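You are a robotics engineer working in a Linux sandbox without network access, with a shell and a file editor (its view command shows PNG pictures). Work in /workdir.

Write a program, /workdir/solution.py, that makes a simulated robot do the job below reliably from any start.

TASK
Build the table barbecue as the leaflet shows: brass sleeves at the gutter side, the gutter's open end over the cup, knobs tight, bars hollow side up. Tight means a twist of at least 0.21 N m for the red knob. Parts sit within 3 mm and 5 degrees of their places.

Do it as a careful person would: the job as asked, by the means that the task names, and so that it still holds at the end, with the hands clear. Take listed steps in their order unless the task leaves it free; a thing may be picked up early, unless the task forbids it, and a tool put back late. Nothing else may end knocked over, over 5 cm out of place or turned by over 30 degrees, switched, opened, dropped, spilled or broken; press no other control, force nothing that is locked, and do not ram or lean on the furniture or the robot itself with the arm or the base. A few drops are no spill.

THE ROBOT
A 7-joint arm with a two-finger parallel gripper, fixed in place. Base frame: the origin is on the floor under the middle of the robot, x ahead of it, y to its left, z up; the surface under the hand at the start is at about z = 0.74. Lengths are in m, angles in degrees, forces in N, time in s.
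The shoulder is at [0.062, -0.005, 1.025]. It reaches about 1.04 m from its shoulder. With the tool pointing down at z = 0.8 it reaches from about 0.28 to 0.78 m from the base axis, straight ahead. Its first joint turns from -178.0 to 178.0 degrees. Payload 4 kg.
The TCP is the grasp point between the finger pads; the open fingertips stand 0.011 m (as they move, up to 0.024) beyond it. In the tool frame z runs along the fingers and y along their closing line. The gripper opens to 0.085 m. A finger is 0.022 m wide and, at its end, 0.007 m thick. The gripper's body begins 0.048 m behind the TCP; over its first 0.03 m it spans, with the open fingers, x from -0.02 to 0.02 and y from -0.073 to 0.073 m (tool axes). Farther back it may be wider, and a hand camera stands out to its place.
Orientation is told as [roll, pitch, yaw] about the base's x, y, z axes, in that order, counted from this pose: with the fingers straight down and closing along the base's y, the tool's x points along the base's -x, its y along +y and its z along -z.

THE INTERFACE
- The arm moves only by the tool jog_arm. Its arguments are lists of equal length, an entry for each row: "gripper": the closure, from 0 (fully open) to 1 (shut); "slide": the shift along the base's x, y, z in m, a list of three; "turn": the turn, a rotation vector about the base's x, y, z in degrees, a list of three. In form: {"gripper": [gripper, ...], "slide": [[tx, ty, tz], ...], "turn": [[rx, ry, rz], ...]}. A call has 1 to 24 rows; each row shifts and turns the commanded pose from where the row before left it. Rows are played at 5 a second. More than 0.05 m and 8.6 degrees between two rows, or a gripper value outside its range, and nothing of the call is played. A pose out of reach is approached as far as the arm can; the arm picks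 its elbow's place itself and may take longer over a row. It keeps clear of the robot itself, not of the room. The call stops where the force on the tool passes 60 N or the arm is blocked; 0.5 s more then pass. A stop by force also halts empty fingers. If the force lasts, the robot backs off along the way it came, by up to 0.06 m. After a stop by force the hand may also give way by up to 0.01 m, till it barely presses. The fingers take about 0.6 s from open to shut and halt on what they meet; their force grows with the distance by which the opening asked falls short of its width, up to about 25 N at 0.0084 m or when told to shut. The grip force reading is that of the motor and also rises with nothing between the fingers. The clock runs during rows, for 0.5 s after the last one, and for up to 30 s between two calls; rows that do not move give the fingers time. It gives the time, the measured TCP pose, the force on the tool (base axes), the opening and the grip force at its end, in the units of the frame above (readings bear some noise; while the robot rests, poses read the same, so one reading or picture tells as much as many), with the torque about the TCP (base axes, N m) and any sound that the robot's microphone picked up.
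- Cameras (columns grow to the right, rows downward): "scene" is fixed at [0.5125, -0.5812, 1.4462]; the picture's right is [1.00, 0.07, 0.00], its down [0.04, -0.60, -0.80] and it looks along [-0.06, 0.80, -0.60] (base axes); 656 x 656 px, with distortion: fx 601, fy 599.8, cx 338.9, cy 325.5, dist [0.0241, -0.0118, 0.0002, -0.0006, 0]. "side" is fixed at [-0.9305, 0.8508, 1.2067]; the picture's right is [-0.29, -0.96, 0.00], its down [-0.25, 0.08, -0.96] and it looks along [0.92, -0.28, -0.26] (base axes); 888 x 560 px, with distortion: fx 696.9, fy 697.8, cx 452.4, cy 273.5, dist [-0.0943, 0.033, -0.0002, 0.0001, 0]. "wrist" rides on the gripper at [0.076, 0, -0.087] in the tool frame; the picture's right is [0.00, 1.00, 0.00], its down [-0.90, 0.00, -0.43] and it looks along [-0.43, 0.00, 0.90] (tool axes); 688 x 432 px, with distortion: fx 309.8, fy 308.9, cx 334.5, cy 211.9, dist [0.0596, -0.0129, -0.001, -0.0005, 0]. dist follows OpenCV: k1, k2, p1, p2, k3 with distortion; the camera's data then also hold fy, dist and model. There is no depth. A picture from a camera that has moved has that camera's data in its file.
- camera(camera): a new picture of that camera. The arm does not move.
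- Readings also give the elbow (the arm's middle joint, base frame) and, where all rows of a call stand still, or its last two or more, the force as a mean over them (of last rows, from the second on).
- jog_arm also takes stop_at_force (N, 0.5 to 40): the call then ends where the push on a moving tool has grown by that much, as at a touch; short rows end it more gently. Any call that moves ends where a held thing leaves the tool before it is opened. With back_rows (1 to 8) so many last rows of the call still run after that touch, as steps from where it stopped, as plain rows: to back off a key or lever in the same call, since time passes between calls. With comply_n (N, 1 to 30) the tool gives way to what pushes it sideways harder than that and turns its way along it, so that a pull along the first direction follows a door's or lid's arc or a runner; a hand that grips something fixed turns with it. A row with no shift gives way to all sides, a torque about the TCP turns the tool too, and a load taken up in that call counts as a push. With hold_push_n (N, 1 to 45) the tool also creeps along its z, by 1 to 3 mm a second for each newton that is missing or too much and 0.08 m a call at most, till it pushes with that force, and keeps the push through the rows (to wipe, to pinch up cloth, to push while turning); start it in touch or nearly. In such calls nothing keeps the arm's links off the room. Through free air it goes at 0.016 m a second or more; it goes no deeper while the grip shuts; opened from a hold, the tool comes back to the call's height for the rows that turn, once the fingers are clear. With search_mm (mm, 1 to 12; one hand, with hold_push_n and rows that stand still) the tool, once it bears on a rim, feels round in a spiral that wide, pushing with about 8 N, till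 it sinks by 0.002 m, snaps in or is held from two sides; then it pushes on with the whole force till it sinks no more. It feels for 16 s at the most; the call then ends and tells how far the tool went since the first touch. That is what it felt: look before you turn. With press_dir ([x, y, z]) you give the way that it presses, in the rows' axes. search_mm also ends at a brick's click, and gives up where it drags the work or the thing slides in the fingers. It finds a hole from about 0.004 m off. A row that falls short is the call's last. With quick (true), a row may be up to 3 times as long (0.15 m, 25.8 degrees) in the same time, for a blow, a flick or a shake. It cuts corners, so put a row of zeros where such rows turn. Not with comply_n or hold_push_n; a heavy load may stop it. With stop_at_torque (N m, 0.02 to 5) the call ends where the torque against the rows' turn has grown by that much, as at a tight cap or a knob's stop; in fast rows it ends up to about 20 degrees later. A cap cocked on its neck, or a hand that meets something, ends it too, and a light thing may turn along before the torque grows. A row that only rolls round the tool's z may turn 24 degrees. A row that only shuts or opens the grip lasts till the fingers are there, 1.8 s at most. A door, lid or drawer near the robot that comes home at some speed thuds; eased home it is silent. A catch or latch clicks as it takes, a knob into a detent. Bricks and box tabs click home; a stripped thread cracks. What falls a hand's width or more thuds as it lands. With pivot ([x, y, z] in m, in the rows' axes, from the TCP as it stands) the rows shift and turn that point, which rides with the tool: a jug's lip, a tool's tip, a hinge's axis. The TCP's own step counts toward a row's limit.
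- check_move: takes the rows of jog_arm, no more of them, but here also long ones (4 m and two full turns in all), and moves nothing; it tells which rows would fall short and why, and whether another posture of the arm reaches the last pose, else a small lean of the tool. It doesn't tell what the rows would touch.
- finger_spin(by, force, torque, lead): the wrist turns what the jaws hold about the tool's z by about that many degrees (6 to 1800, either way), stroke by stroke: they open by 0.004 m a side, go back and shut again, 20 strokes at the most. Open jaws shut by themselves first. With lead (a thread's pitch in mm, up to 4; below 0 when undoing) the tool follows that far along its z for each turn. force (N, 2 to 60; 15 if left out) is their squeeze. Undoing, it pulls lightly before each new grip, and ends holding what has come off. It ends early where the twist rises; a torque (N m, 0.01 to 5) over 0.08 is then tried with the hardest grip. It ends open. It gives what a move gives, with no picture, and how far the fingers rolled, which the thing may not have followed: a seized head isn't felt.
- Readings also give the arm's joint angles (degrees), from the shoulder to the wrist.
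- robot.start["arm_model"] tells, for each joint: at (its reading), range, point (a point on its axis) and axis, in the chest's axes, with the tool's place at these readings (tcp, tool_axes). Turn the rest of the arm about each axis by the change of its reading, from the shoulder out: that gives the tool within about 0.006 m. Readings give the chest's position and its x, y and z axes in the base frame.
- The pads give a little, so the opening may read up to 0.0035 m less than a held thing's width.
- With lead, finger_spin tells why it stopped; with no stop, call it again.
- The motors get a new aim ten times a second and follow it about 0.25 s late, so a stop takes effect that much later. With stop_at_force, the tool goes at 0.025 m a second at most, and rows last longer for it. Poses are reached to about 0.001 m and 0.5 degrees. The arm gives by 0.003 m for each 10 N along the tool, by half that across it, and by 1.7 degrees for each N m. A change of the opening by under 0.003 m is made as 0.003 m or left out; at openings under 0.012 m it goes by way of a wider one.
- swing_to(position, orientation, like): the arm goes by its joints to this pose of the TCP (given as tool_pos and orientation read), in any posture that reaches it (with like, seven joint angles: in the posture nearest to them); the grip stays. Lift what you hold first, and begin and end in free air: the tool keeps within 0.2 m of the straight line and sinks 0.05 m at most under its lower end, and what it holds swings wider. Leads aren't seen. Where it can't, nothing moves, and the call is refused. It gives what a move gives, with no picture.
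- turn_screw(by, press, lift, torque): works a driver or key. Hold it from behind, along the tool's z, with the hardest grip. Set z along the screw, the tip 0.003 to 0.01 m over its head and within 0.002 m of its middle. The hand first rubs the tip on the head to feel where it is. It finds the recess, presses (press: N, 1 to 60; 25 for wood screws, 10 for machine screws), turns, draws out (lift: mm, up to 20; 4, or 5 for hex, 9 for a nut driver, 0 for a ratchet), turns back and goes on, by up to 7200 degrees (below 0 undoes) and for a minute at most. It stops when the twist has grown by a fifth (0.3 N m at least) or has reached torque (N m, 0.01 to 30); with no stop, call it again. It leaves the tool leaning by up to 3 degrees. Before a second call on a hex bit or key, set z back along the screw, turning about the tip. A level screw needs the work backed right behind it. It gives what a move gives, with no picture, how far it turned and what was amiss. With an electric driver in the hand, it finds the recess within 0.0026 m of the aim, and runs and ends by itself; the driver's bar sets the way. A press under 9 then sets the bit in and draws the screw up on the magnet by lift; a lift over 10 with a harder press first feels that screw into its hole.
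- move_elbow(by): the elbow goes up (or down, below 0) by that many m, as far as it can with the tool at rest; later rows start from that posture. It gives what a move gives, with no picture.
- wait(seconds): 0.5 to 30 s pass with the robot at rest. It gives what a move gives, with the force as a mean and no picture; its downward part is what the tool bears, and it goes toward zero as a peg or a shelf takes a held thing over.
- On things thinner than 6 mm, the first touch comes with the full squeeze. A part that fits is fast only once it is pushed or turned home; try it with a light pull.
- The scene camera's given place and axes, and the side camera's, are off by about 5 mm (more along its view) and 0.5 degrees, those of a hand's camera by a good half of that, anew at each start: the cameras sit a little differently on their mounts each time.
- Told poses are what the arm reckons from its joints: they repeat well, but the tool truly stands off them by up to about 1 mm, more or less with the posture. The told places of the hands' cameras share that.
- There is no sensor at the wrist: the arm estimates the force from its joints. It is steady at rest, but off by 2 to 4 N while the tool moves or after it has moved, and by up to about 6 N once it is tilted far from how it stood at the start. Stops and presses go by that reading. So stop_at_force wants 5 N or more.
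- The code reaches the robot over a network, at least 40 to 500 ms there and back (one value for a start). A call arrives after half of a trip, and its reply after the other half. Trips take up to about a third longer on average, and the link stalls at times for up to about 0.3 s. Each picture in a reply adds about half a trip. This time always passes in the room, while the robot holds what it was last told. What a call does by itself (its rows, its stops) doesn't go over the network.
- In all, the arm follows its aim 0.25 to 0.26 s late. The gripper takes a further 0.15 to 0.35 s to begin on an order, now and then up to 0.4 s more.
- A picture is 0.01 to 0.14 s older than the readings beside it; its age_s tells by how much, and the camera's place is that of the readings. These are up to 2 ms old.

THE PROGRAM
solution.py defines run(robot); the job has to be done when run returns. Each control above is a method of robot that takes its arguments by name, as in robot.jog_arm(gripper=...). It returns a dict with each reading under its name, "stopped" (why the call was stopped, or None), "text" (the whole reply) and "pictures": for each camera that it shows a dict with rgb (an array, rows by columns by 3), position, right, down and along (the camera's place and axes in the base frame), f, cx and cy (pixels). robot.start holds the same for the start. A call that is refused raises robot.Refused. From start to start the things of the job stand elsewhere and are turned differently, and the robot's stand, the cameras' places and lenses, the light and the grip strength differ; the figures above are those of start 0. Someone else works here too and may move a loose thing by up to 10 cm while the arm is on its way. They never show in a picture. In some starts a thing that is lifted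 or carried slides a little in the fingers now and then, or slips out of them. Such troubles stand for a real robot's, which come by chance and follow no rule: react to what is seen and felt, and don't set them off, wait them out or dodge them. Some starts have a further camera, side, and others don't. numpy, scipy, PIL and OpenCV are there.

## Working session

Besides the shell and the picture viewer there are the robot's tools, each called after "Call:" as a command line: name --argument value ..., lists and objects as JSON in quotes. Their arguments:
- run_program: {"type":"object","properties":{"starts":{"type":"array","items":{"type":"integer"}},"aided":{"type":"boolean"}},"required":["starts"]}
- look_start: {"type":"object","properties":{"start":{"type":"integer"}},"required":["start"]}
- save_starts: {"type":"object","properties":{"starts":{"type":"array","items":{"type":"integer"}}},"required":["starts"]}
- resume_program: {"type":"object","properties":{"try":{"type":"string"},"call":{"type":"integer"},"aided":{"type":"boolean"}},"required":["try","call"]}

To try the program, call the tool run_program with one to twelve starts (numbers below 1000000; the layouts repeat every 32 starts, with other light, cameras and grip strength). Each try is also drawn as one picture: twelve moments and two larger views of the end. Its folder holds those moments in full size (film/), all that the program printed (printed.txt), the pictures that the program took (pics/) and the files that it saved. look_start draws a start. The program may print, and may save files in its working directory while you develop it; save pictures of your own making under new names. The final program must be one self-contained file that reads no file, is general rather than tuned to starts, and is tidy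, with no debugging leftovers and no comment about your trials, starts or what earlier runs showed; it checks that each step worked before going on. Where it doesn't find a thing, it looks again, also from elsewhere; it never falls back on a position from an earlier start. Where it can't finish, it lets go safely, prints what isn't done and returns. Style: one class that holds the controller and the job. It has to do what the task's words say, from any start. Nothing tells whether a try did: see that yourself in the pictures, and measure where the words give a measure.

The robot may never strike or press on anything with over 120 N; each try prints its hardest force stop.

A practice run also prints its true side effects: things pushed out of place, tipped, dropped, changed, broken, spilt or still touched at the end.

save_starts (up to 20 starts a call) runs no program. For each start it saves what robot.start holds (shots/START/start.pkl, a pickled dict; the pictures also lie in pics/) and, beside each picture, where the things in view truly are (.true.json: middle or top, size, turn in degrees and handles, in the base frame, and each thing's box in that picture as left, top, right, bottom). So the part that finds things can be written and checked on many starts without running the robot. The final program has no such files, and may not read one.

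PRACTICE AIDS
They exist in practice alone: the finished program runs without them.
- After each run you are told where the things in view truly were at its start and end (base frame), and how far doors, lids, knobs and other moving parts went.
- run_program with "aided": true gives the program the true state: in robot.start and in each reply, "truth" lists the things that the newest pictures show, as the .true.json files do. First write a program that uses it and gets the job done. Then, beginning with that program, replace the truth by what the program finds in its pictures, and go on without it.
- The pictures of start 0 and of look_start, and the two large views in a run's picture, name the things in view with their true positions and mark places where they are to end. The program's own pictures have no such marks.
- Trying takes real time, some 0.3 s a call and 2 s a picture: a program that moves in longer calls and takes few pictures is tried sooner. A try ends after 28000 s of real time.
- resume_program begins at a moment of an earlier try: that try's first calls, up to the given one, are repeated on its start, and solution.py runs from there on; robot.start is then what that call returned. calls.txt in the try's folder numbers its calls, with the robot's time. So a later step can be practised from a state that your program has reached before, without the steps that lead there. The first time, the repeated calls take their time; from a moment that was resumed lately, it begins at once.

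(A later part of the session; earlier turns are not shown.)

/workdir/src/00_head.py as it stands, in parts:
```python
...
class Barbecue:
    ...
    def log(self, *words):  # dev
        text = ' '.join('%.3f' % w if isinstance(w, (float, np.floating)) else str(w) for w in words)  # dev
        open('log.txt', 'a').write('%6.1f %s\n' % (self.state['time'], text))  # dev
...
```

```bash
cd /workdir; cat > dev/cond.py <<'E'
import sys,re
# one line a step
def short(l):
    l=l[7:].strip(); l=re.sub(r'\.(\d)\d+',r'.\1',l) if l.startswith(('set','down','over')) else l
    return l
for d in sys.argv[1:]:
    print('==',d); out=''
    L=open('/workdir/runs/%s/log.txt'%d).read().split('\n'); on=False
    for l in L:
        w=l.split()
        if len(w)<2: continue
        k=w[1]; nums=re.findall(r'-?\d+\.?\d*',l[7:])
        if k=='STEP':
            on=True; print(out); m=re.search(r'STEP (.*?) \[(\S+) (\S+).*pitch (\d+) roll (\d+)',l); out='%s %s p%s r%s:'%(w[0].split('.')[0],m[1][:6],m[4],m[5])
        elif not on: continue
        elif k=='recheck': out+=' rc%s'%w[2][1:4]+('(%s,%s)'%(nums[2],nums[3]) if abs(float(nums[2]))+abs(float(nums[3]))>3.5 else '')
        elif k=='held':
            px=float(w[w.index('px')+1]); out+=' h%s'%w[2][1:4]+('(%s,%s,%s|%s)'%(nums[2],nums[3],nums[4],nums[6]) if px>2.5 else '')
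        elif k=='base' and on: out+=' B(%s,%s,%s|%s)'%(nums[2],nums[3],nums[4],nums[7]) if max(abs(float(x)) for x in nums[2:5])>1.5 or float(nums[0])<.5 else ''
        elif k=='set': out+=' set%.1f'%float(w[2])
        elif k=='down': out+=' down%.1f'%float(w[2]) if abs(float(w[2]))>1.5 else ''
        elif k=='placed': out+=' P%s(%s,%s,%s|%.1f,%.1f,%.1f)'%(w[2][1:4],*nums[2:5],*map(float,nums[5:8]))+(' e%.0f'%float(nums[8]) if len(nums)>8 else '')
        elif k in('lifted','carried'): out+=' '+l[7:].strip()[:70] if w[2]!='None' else ''
        elif k=='twist': out+=' t%s'%nums[2]
        elif k=='knob' and 'ridge' in l: out+=' k%s/%s'%(nums[3],w[-1])
        elif k=='first': out+=' first%s'%nums[3]
        elif k in('tight','FAILED','NO','rescan','felt'): out+=' '+l[7:].strip()[:60 if k!='felt' else 4]
        elif k=='stroke' and w[-1]!='None': out+=' STOP'
        elif k in ('NOTE',): out+=' <'+l[7:].strip()[5:90]+'>'
    print(out)
E
python dev/cond.py 016_start6 016_start8
```

```text
== 016_start6

40 brick p20 r0: rc.70 rc.80 h.85 h.92 h.89 set0.9 P.99(-0.5,0.6,-1.0|0.1,-0.1,0.1) e25
101 brick p20 r0: rc.61 rc.74 h.83 h.92(0.1,0.0,-3.9|-0.50) h.86(1.0,0.0,-2.5|-0.16) set-0.9 P.80(-2.3,0.1,1.3|0.1,-0.1,0.0) e6
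145 cup p10 r0: rc.86 rc.80 rc.82 h.76 h.86 B(-0.7,0.2,0.0|-0.05) h.87 B(-1.0,-0.5,0.0|0.01) set0.0 P.93(-0.5,0.4,0.2|-0.2,-0.1,-0.0)
183 gutter p20 r0: rc.86 rc.76 h.78 h.78 B(-2.4,0.2,-1.4|-0.01) h.84 set0.8 P.86(-1.0,-0.4,-0.7|1.1,1.1,0.0) e20
223 brass  p10 r0: rc.87 rc.74 rc.83 h.83 h.69 h.65 set-0.3 P.88(-0.2,0.4,0.1|-0.5,0.0,-0.0)
262 brass  p10 r0: rc.80 rc.77 rc.76 h.79 h.77 h.71 set0.1 P.73(-0.9,-0.4,0.1|-0.2,0.0,-0.0)
300 black  p10 r0: rc.96 rc.92 rc.72 h.77 h.77 h.72 set0.9 P.86(-1.0,0.1,0.0|0.1,0.1,0.0)
342 black  p10 r0: rc.91 rc.95 rc.71 h.73 h.73 h.71 set0.6 P.77(-0.3,-0.8,0.0|0.2,-0.0,0.0)
386 rail p10 r0: rc.91 rc.80 h.87 h.90 h.90 set0.8 P.84(-0.2,0.4,-0.1|0.7,0.2,-0.1) e63
430 rail p10 r0: rc.89 rc.82 h.82 h.87 h.86 set0.6 P.87(0.1,0.2,0.3|-0.2,0.1,0.2) e67
474 knob p10 r0: rc.64 rc.67 rc.70 h.70 h.58 B(0.3,1.9,-0.5|-0.01) h.62 B(0.4,1.8,-0.5|-0.01) set3.5 h.56 felt set-0.5 first7.0 k-0.3/17.2 k0.8/22.5 t0.11 k0.4/21.0 t0.1 k0.7/6.2 t0.3 k0.9/5.8 t0.48 k0.9/5.4 tight True P.68(0.9,0.5,0.0|0.1,0.1,0.0)
781 knob p10 r0: rc.67 rc.73 rc.66 h.68 h.68 h.64 set1.3 first6.6 k-0.1/19.7 k0.8/27.2 t0.19 k0.9/27.0 t0.3 k0.9/13.7 t0.07 k0.8/13.3 t-0.01 k0.9/12.9 tight True P.72(0.8,-0.6,0.2|-0.1,0.2,0.0)
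1079 knob p10 r0: rc.65 rc.72 rc.50 h.67 h.54 B(-0.5,1.7,-0.1|0.05) h.64 set-0.4 first7.2 k0.8/16.8 k0.9/18.1 t0.13 k1.1/17.5 t0.15 k0.7/6.2 t0.08 k0.4/5.9 t0.25 k1.0/1.5 t0.19 k0.7/2.3 tight True P.67(1.0,0.1,-0.2|0.0,0.2,-0.0) NO PLAN knob 0 rescan {'knob': 1} rescan {}
1434 knob p10 r0: rc.67 rc.75 rc.62 h.64 h.59 h.63 set-0.4 first7.5 k0.1/16.9 k0.8/25.5 t0.35 k0.7/24.6 tight True P.67(0.6,-0.5,0.4|0.3,0.2,0.0)
1688 bar p20 r0: rc.94 rc.96 h.91 h.88 h.87 set1.2 P.96(0.5,0.5,-0.2|-0.0,-0.3,0.1) e15
1727 bar p20 r0: rc.95 rc.95 h.88 h.87 h.89 set-0.3 P.94(1.4,0.6,0.4|-0.0,0.2,0.1) e8
1764 bar p20 r0: rc.97 rc.93 h.87 h.89(-0.1,-0.1,-2.8|-0.12) h.89 set1.0 P.93(-0.9,0.8,0.6|-0.1,-0.1,0.1) e11
1805 bar p20 r0: rc.94 rc.97 h.90 h.87 h.87 set2.0 h.85 h.87 set2.2 h.86 h.88 set2.1 FAILED 23.900 None rescan {}
1880 bar p20 r0: rc.00 FAILED 85.300 None rescan {'bar': 1} rescan {'bar': 1} rescan {'bar': 1}
1945 bar p20 r0: rc.92 rc.95 lifted stopped in row 3: the held thing left the tool; the commanded p FAILED 12.400 stopped in row 3: the held thing left the tool rescan {'bar': 1} rescan {'bar': 1} rescan {'bar': 1}
2022 bar p20 r0: rc.93 rc.94 h.90 h.90 h.90 set11.0 h.88(-0.1,-0.1,11.8|-1.36) h.89 set4.3 h.64(1.1,-0.0,18.5|-0.44) h.74 set11.3 FAILED 23.500 None rescan {'bar': 1} rescan {'bar': 2} rescan {'bar': 2}
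2149 bar p35 r0: rc.87 rc.88 h.75 carried fell short 23.900 h.89(-1.4,-0.3,1.9|1.02) h.80(-1.7,-0.3,28.7|-0.67) set31.6 h.53(2.4,0.4,-12.7|0.46) h.55 set18.3 h.52 h.52 set19.3 FAILED 25.200 None rescan {'bar': 2} rescan {'bar': 3} rescan {'bar': 3}
== 016_start8

39 brick p20 r5: rc.60 rc.74 h.79 h.86 h.86 set-0.8 P.98(0.2,-1.1,-1.0|-0.7,0.0,-0.1) e26
92 brick p20 r0: rc.53 rc.71 h.78 h.90(-0.3,0.1,-5.6|-0.40) h.90 set-0.8 P.98(-0.5,-0.1,-1.2|0.1,-0.1,-0.3) e25
129 cup p10 r0: rc.75 rc.82 rc.78 h.71 h.81 h.82 set-0.3 P.90(0.3,0.7,0.2|-0.3,-0.0,0.0)
162 gutter p20 r0: rc.83 rc.73 h.74 h.70 h.69 set1.7 P.83(-0.4,-0.1,0.8|-0.1,1.1,-0.0) e19
193 brass  p10 r0: rc.77 rc.75 rc.76 h.82 h.68 h.66 set0.5 P.83(0.9,-0.1,0.2|-0.5,0.0,0.0)
227 brass  p10 r0: rc.85 rc.82 rc.87 h.84 h.78 h.79 set-0.1 P.79(0.5,-0.1,0.1|-0.7,0.1,0.0)
264 black  p30 r0: rc.95 rc.90 rc.82 h.74 h.74 h.73 set0.9 P.62(0.4,-0.1,0.1|0.5,0.1,0.0)
300 black  p25 r0: rc.90 rc.89 rc.87 h.83 h.70 h.76 set-0.3 P.67(0.5,0.1,-0.1|0.0,0.0,-0.0)
336 rail p10 r14: rc.80 rc.78 h.77 h.82 h.84 set1.0 P.82(-0.1,0.7,-0.3|-0.2,0.1,0.0) e56
375 rail p15 r0: rc.88 rc.77 h.72 h.86 h.86 set1.1 P.77(0.2,-0.1,2.0|0.1,0.2,0.0) e35
416 knob p30 r0: rc.85 rc.81 rc.67 h.80 h.70 h.73 set-0.7 first7.1 k-0.1/21.0 k1.6/18.6 t0.26 k1.2/17.1 t0.18 k1.7/7.6 t0.15 k1.6/6.4 t0.5 k1.2/6.5 tight True P.81(0.3,-0.5,-0.1|0.1,-0.0,-0.0)
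757 knob p30 r0: rc.85 rc.77 rc.75 h.78 h.77 h.74 set-0.6 first6.9 k-0.5/6.9 k1.5/21.3 t0.07 k1.1/20.1 t-0.16 k1.5/12.7 t0.3 k1.7/11.8 t0.55 k1.6/11.0 tight True P.86(0.8,-0.9,0.1|-0.4,-0.1,-0.0)
1097 knob p10 r0: rc.80 rc.76 rc.65 h.68 h.59 h.63 set-0.8 first6.6 k0.2/10.5 k1.0/16.4 t0.37 k0.8/15.8 tight True P.65(0.1,1.2,0.1|0.1,0.2,0.0)
1339 knob p10 r0: rc.79 rc.68 rc.65 h.68 h.50 h.52 set-1.7 first5.8 k-0.3/24.7 k1.0/28.5 t0.3 k0.9/28.0 t-0.01 k0.9/18.3 t0.25 k0.9/17.7 t0.54 k0.9/17.7 tight True P.61(0.2,0.8,0.1|0.0,0.1,-0.0)
1613 bar p20 r0: rc.94 rc.93 h.89 h.88 h.89 set-0.4 P.91(0.7,-0.3,0.1|-0.3,-0.2,-0.0) e13
1648 bar p20 r0: rc.90 rc.96 h.89 h.89 h.89 set-0.2 P.92(0.1,-0.3,-0.1|-0.1,-0.0,-0.0) e12
1684 bar p20 r0: rc.95 rc.94 h.89 h.86 h.87 set0.1 P.91(0.4,-0.1,0.4|-0.3,-0.2,-0.1) e12
1717 bar p20 r0: rc.91 rc.92 h.89 h.88 h.90 set0.3 P.90(0.2,-0.1,-0.3|0.1,0.1,-0.1) e10
1756 bar p20 r0: rc.92 rc.95 h.88 h.88 h.88 set-0.2 P.91(0.6,-0.2,-0.2|-0.3,0.5,-0.1) e8
1796 bar p45 r0: rc.88 rc.89 h.74 h.88 h.87 B(0.5,-0.4,0.5|0.02) set-0.6 B(0.5,-0.4,-0.2|-0.00) P.88(1.0,-0.1,0.1|0.0,-0.1,-0.1) e4
```

View /workdir/runs/016_start6/film.png

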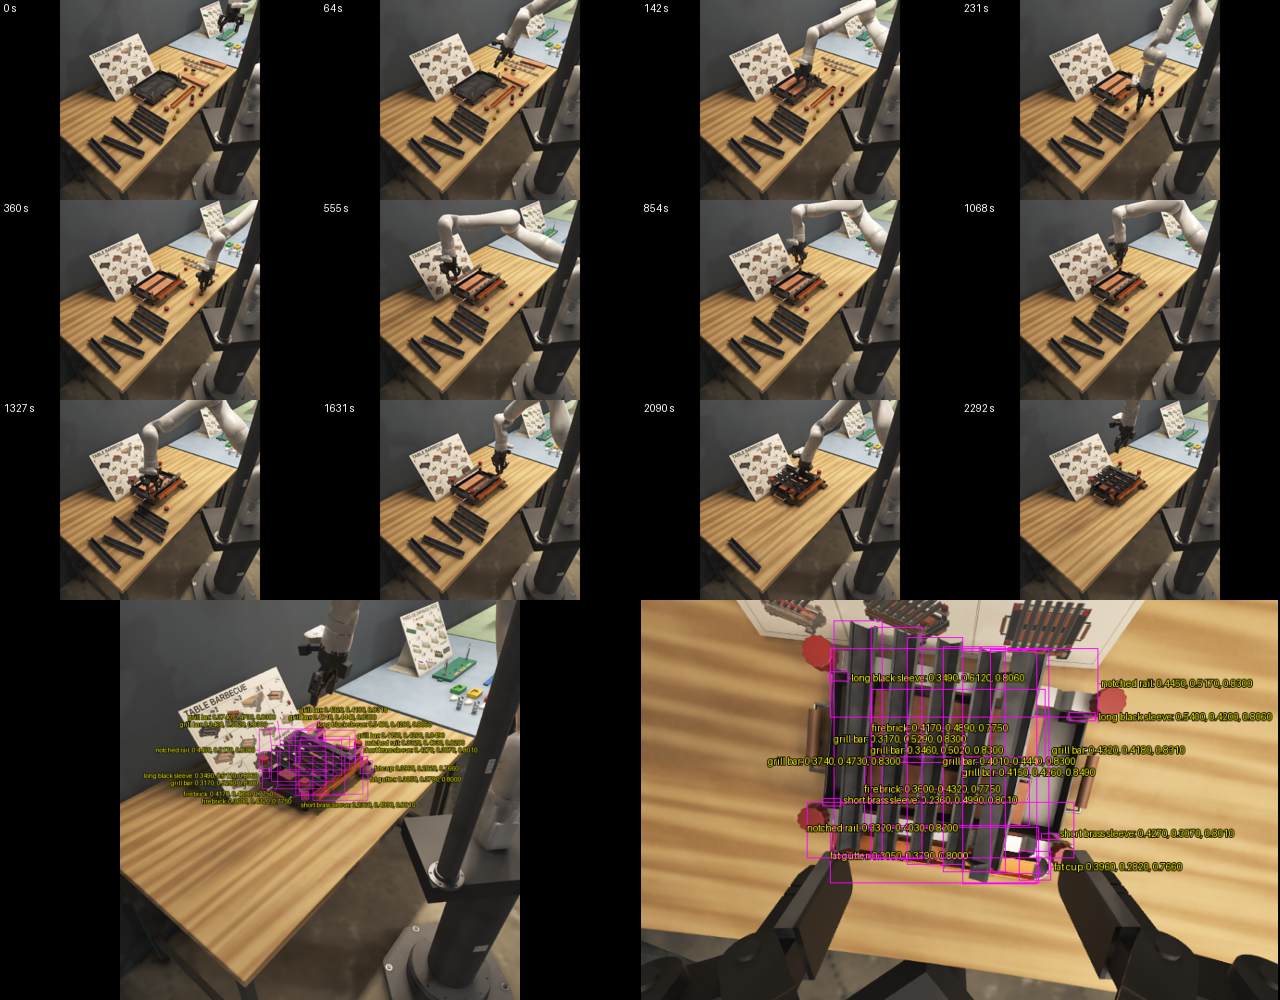

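```bash
cd /workdir && wc -l src/*.py && cat src/00_head.py src/10_shapes.py src/15_models.py
```

```text
   87 src/00_head.py
  132 src/10_shapes.py
   60 src/15_models.py
  167 src/20_camera.py
  156 src/30_find.py
  171 src/40_arm.py
   90 src/50_survey.py
  131 src/60_plan.py
  157 src/70_handle.py
   70 src/80_knobs.py
   35 src/90_job.py
 1256 total
"""Builds the table barbecue as its leaflet shows."""
import math
from types import SimpleNamespace as Obj

import cv2
import numpy as np
from scipy.spatial import ConvexHull
from scipy.spatial.transform import Rotation as Rot

MM = 0.001
DEG = math.pi / 180
UP = np.array([0.0, 0.0, 1.0])
TABLE = 0.74
MOUNT_SPREAD = (3 * MM, 3 * MM, 6 * MM) + (0.4 * DEG,) * 3
FINGERS_DOWN = np.diag([-1.0, 1.0, -1.0])
FULL_OPENING = 0.085
HAND_LENGTH = 0.3095
STRETCH = (0.26, 0.725)
WRIST_TURN = 150 * DEG
CELL = 2.5 * MM

# Colours as log(red / green) and log(green / blue), counted from the table's wood, with their spread.
TINTS = {'wood': ((0.0, 0.0), 0.045), 'grey': ((-0.19, -0.35), 0.09), 'clay': ((0.16, -0.08), 0.045),
         'red': ((0.7, -0.3), 0.17), 'copper': ((0.27, 0.18), 0.1), 'brass': ((0.03, 0.32), 0.1)}

# For each kind: how many there are, its colour, its footprint, two heights at which it fills that footprint,
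# how far over its foot the fingertips stay (all in mm), and the pitch of the hand that suits it (degrees).
KINDS = {
    'base': Obj(count=1, tint='grey', size=(300, 190), levels=(22, 46), round=False),
    'brick': Obj(count=2, tint='clay', size=(200, 55), levels=(2, 20), round=False, tips=7, pitch=20),
    'gutter': Obj(count=1, tint='copper', size=(250, 26), levels=(8, 18), round=False, tips=5, pitch=20),
    'bar': Obj(count=6, tint='grey', size=(230, 24), levels=(15, 21), round=False, tips=9, pitch=20),
    'rail': Obj(count=2, tint='grey', size=(300, 18), levels=(3, 11), round=False, tips=2.5, pitch=10),
    'knob': Obj(count=4, tint='red', size=(28, 28), levels=(6, 19), round=True, tips=4, pitch=10),
    'cup': Obj(count=1, tint='grey', size=(35, 35), levels=(32, 34), round=True, tips=11, pitch=10),
    'brass sleeve': Obj(count=2, tint='brass', size=(21, 21), levels=(5, 20), round=True, tips=4, pitch=10),
    'black sleeve': Obj(count=2, tint='grey', size=(21, 21), levels=(5, 30), round=True, tips=9, pitch=10)}

# The leaflet's steps. Places are in mm in the base's frame: x towards the cup's end, y away from the gutter's side.
# Each has the height over it at which the part meets what holds it.
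STEPS = ([('brick', (0, y, 24.3), 5) for y in (40.4, -40.4)]
         + [('cup', (131.6, -120, 9), 6.5), ('gutter', (0, -116, 50), 6)]
         + [('brass sleeve', (x, -80, 50), 48) for x in (-135, 135)]
         + [('black sleeve', (x, 80, 50), 58) for x in (-135, 135)]
         + [('rail', (0, 80, 82), 26), ('rail', (0, -80, 72), 26)]
         + [('knob', (x, y, z), 10) for y, z in ((80, 98), (-80, 88)) for x in (-135, 135)]
         + [('bar', (x, 0, 79.3), 9) for x in range(-100, 101, 40)])
BAR_SLOPE = math.atan2(10, 160)
MOST_ROLL = {'brick': 10, 'rail': 20}
THREAD_PITCH = 1.25 * MM
THREAD_LENGTH = 8 * MM
RIDGE = 30 * DEG


def wrap(angle):
    return (angle + math.pi) % (2 * math.pi) - math.pi


class Barbecue:
    """The controller and the job."""

    def __init__(self, robot):
        self.robot = robot
        start = robot.start
        model = start['arm_model']
        self.shoulder = np.array(start['chest position']) + [model['point'][0][0], model['point'][0][1], 0]
        self.aim, self.bias, self.sightings = None, np.zeros(3), []
        self.note(start)
        self.closure = 0.0
        self.mount, self.mount_error = np.eye(4), np.eye(4)
        self.mount = np.linalg.inv(self.tool) @ self.view_of(start['pictures']['wrist']).told
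        self.hands, self.wood = {}, {}
        self.make_shapes()
        self.base = self.leaflet = self.table = None
        self.parts, self.held = [], None

    trace = True  # dev

    def log(self, *words):  # dev
        text = ' '.join('%.3f' % w if isinstance(w, (float, np.floating)) else str(w) for w in words)  # dev
        open('log.txt', 'a').write('%6.1f %s\n' % (self.state['time'], text))  # dev
  # dev
    def show(self, T, frame=None):  # dev
        frame = frame if frame is not None else self.base.pose if self.base is not None else np.eye(4)  # dev
        L = np.linalg.inv(frame) @ T  # dev
        return '[%.1f %.1f %.1f | %.2f %.2f %.2f]' % (*L[:3, 3] / MM, *Rot.from_matrix(L[:3, :3]).as_euler('xyz', degrees=True))  # dev

    # ------------------------------------------------------------------ shapes

    @staticmethod
    def pose(position=(0, 0, 0), yaw=0.0, turn=None):
        """A 4 x 4 pose from a position and either a yaw (rad) or a rotation matrix."""
        T = np.eye(4)
        T[:3, :3] = Rot.from_euler('z', yaw).as_matrix() if turn is None else turn
        T[:3, 3] = position
        return T

    @staticmethod
    def apply(T, points):
        return np.asarray(points, float) @ T[:3, :3].T + T[:3, 3]

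    @staticmethod
    def yaw_of(T):
        return math.atan2(T[1, 0], T[0, 0])

    @staticmethod
    def angle_between(A, B):
        """The angle (degrees) between the rotations of two poses."""
        return math.degrees(Rot.from_matrix(A[:3, :3] @ B[:3, :3].T).magnitude())

    @staticmethod
    def prism(axis, outline, start, end):
        """A convex outline (mm, in the two other axes) drawn out along an axis."""
        outline = np.array(outline, float)
        ends = [np.insert(outline, axis, a, axis=1) * MM for a in (start, end)]
        edges = list(zip(*ends))
        for ring in ends:
            edges += zip(ring, np.roll(ring, 1, axis=0))
        corners = np.vstack(ends)
        planes = np.unique(ConvexHull(corners).equations.round(7), axis=0)
        return Obj(corners=corners, planes=planes, edges=edges, rod=None)

    def box(self, x0, x1, y0, y1, z0, z1):
        return self.prism(2, [(x0, y0), (x1, y0), (x1, y1), (x0, y1)], z0, z1)

    def rod(self, x, y, radius, z0, z1):
        """An upright cylinder (mm)."""
        a = np.arange(20) * math.pi / 10
        solid = self.prism(2, np.c_[x + radius * np.cos(a), y + radius * np.sin(a)], z0, z1)
        solid.edges, solid.rod = [], np.array([x, y, radius, z0, z1]) * MM
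        return solid

    def shape(self, solids, rings=(), step=3.0, filler=()):
        """Samples the creases and rims of a union of solids.

        Rings (x, y, radius, z) are the rims of holes; filler solids take up room but show no edges.
        """
        rods = [s.rod for s in solids if s.rod is not None]
        points, tangents, lines = [], [], []
        for a, b in (edge for s in solids for edge in s.edges):
            length = np.linalg.norm(b - a)
            n = max(1, round(length / (step * MM)))
            points.append(a + np.outer((np.arange(n) + 0.5) / n, b - a))
            tangents.append(np.tile((b - a) / length, (n, 1)))
        circles = [(x, y, r, z) for x, y, r, z0, z1 in rods for z in (z0, z1)]
        for x, y, r, z in circles + [np.array(ring) * MM for ring in rings]:
            n = max(16, round(2 * math.pi * r / (step * MM)))
            a = np.arange(n) * 2 * math.pi / n
            points.append(np.c_[x + r * np.cos(a), y + r * np.sin(a), np.full(n, z)])
            tangents.append(np.c_[-np.sin(a), np.cos(a), np.zeros(n)])
        lines = np.concatenate([np.full(len(p), i) for i, p in enumerate(points)])
        points, tangents = np.vstack(points), np.vstack(tangents)
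        keep = self.is_crease(solids, points, tangents) | (lines > lines.max() - len(circles) - len(rings))
        solids = solids + list(filler)
        corners = np.vstack([s.corners for s in solids])
        low, high = corners.min(0), corners.max(0)
        return Obj(solids=solids, rods=rods, step=step * MM, points=points[keep], tangents=tangents[keep],
                   lines=lines[keep], low=low, high=high, skin=np.vstack([points, corners]),
                   hull=solids if len(solids) < 3 else [self.box(*np.c_[low, high].ravel() / MM)])

    @staticmethod
    def is_crease(solids, points, tangents):
        """False for samples that lie inside the union or on a flat joint of two solids."""
        u = np.cross(tangents, [0.31, 0.57, 0.76])
        u /= np.linalg.norm(u, axis=1, keepdims=True)
        a = np.arange(24) * math.pi / 12
        around = points[:, None] + 0.3 * MM * (u[:, None] * np.cos(a)[:, None]
                                               + np.cross(tangents, u)[:, None] * np.sin(a)[:, None])
        inside = np.zeros(around.shape[:2], bool)
        for s in solids:
            inside |= (around @ s.planes[:, :3].T + s.planes[:, 3]).max(-1) < 1e-6
        count = inside.sum(1)
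        return (count < 11) | ((count > 13) & (count < 22))

    @staticmethod
    def hidden(solids, points, eye):
        """True where a solid lies between a point and the eye (all in one frame)."""
        out = np.zeros(len(points), bool)
        rays = eye - points
        first = 0.3 * MM / np.linalg.norm(rays, axis=1)
        for s in solids:
            height = points @ s.planes[:, :3].T + s.planes[:, 3] + 0.15 * MM
            slope = rays @ s.planes[:, :3].T
            slope[np.abs(slope) < 1e-12] = 1e-12
            t = -height / slope
            enter = np.maximum(np.where(slope < 0, t, 0).max(1), first)
            out |= enter < np.where(slope > 0, t, 1).min(1)
        return out

    def contour(self, shape, eye):
        """The edge samples of a shape that an eye (in the shape's frame) sees, with the rods' flanks."""
        points, tangents, lines = [shape.points], [shape.tangents], [shape.lines]
        for x, y, r, z0, z1 in shape.rods:
            way = math.atan2(eye[1] - y, eye[0] - x)
            far = math.hypot(eye[0] - x, eye[1] - y)
            if far > 1.2 * r:
                z = np.arange(z0 + shape.step / 2, z1, shape.step)
                for a in (way - math.acos(r / far), way + math.acos(r / far)):
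                    points.append(np.c_[np.full((len(z), 2), (x + r * math.cos(a), y + r * math.sin(a))), z])
                    tangents.append(np.tile(UP, (len(z), 1)))
                    lines.append(np.full(len(z), -1))
        points, tangents, lines = np.vstack(points), np.vstack(tangents), np.concatenate(lines)
        seen = ~self.hidden(shape.solids, points, eye)
        return points[seen], tangents[seen], lines[seen]

    def clearance(self, shape, T, things, table=True):
        """About the least distance (m, 0.02 at most) from a shape at pose T to the table and to things."""
        least = min(0.02, self.apply(T, shape.skin)[:, 2].min() - TABLE) if table else 0.02
        for thing in things:
            other, between = self.shapes[thing.kind], np.linalg.inv(thing.pose) @ T
            for points, body in ((self.apply(between, shape.skin), other),
                                 (self.apply(np.linalg.inv(between), other.skin), shape)):
                points = points[((points > body.low - 0.02) & (points < body.high + 0.02)).all(1)]
                if not len(points):
                    break
                for s in body.solids:
                    least = min(least, (points @ s.planes[:, :3].T + s.planes[:, 3]).max(1).min())
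        return least

    def make_shapes(self):
        """The parts and the base in mm: x runs along a thing, z up from its foot."""
        box, rod, prism = self.box, self.rod, self.prism
        base = [box(-149.8, 149.8, -94.8, 94.8, 20, 25), box(107.4, 156.6, -142.5, -97, 9, 15.5),
                box(107.4, 156.6, -145, -95, 5, 9)]
        rail, bar, gutter = [], [], [box(-125, 125, -10, 10, 6, 8.5), box(-125, -122.5, -10, 10, 6, 20)]
        for s in (-1, 1):
            base += [box(-149.8, 149.8, 92 * s, 94.8 * s, 25, 47.8), box(147 * s, 149.8 * s, -94.8, 94.8, 25, 47.8),
                     box(-101.5, 101.5, 7.4 * s, 11.2 * s, 25, 29.5), box(-101.5, 101.5, 69.5 * s, 73.3 * s, 25, 29.5),
                     box(65.2 * s, 74.8 * s, -134.8, -94.8, 40.5, 48), box(65.2 * s, 74.8 * s, -132, -100, 48, 55),
                     box(65.2 * s, 74.8 * s, -132, -130, 55, 60.5), box(65.2 * s, 74.8 * s, -102, -100, 55, 60.5)]
            bar += [prism(0, [(0, 5.3), (12 * s, 17.2), (9.5 * s, 18.1), (0, 9)], -115, 115),
                    prism(0, [(12 * s, 17.2), (12 * s, 22), (9.5 * s, 22), (9.5 * s, 18.1)], -115, 115)]
            gutter += [box(-125, 125, 10 * s, 12.9 * s, 6, 20), box(77 * s, 80 * s, -11, 11, 0, 6)]
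            rail += [prism(1, [(100 * s, 0), (150 * s, 0), (150 * s, 16), (109 * s, 16), (100 * s, 7)], -9, 9)]
            for t in (-1, 1):
                base += [box(123 * s, 147 * s, 68 * t, 92 * t, 25, 50), rod(135 * s, 80 * t, 3.8, 50, 103 + 5 * t),
                         box(101.5 * s, 105.3 * s, 7.4 * t, 73.3 * t, 25, 29.5)]
                bar += [prism(0, [(0, 0), (11.8 * s, 0), (11.8 * s, 17), (0, 5.3)], 92.8 * t, 96.6 * t)]
        rail += [prism(1, [(x, 0), (x + 40, 0), (x + 40, 7), (x + 31, 16), (x + 9, 16), (x, 7)], -9, 9)
                 for x in range(-100, 100, 40)]
        angle, radius = np.arange(48) * math.pi / 24, np.tile([14.1, 13.0, 12.85, 13.0], 12)
        knob = prism(2, np.c_[radius * np.cos(angle), radius * np.sin(angle)], 4.6, 20)
        knob.edges, knob.planes = knob.edges[:48:4] + knob.edges[48:], rod(0, 0, 12.55, 4.6, 20).planes
        self.shapes = {
            'base': self.shape(base, [(131.6, -120, 18.8, 15.5)], 4.0,
                               [box(152 * s, 178 * s, -42, 42, 31, 45) for s in (-1, 1)]),
            'leaflet': self.shape([prism(0, [(0, 1), (139, 263), (139.5, 262.7), (0.5, 0.7)], -210, 210)], step=8.0,
                                  filler=[prism(0, [(3, 1), (139, 255), (200, 1)], -208, 208)]),
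            'brick': self.shape([box(-100, 100, -27.3, 27.3, 0.5, 21.6)]),
            'cup': self.shape([rod(0, 0, 17.5, 1, 34)], [(0, 0, 15.8, 34)], 2.0),
            'gutter': self.shape(gutter),
            'brass sleeve': self.shape([rod(0, 0, 10.45, 0, 22)], [(0, 0, 4.4, 22)], 1.5),
            'black sleeve': self.shape([rod(0, 0, 10.45, 0, 32)], [(0, 0, 4.4, 32)], 1.5),
            'rail': self.shape(rail, [(x, 0, 4.65, 16) for x in (-135, 135)]),
            'knob': self.shape([knob], step=2.0, filler=[rod(0, 0, 7, 0, 4.6)]),
            'bar': self.shape(bar)}

    @staticmethod
    def tip_length(width):
        """How far the fingertips stand beyond the TCP at an opening."""
        return math.sqrt(0.057 ** 2 - (width / 2 - 0.0057) ** 2) - 0.0329

    def hand_shape(self, width):
        """The hand at an opening, in the tool frame; its cover is what it hides from its own camera."""
        key = round(width / MM)
        if key not in self.hands:
            w, tip = key / 2, self.tip_length(key * MM) / MM
            links = [(11, [(w, tip), (w + 7.5, tip), (w + 16, tip - 36), (w, tip - 39)]),
                     (14, [(w + 3, tip - 38), (w + 19, tip - 32), (w + 44, tip - 58), (w + 3, tip - 62)]),
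                     (20, [(w + 3, tip - 50), (w + 18, tip - 50), (22, -100), (7, -100)]),
                     (10, [(w + 28, tip - 48), (w + 42, tip - 50), (80, -100), (30, -100)])]
            solids = [self.prism(0, np.array(outline) * (s, 1), -half, half) for half, outline in links for s in (-1, 1)]
            solids.append(self.box(-20, 20, -40, 40, -100, -53))
            body = [self.rod(0, 0, 43, -250, -85), self.box(55, 108, -20, 20, -125, -72),
                    self.box(-62, -38, -20, 20, -120, -78), self.box(40, 88, -48, 48, -175, -125)]
            self.hands[key] = self.shape(solids + body, step=5.0)
            self.hands[key].cover = solids
        return self.hands[key]
```

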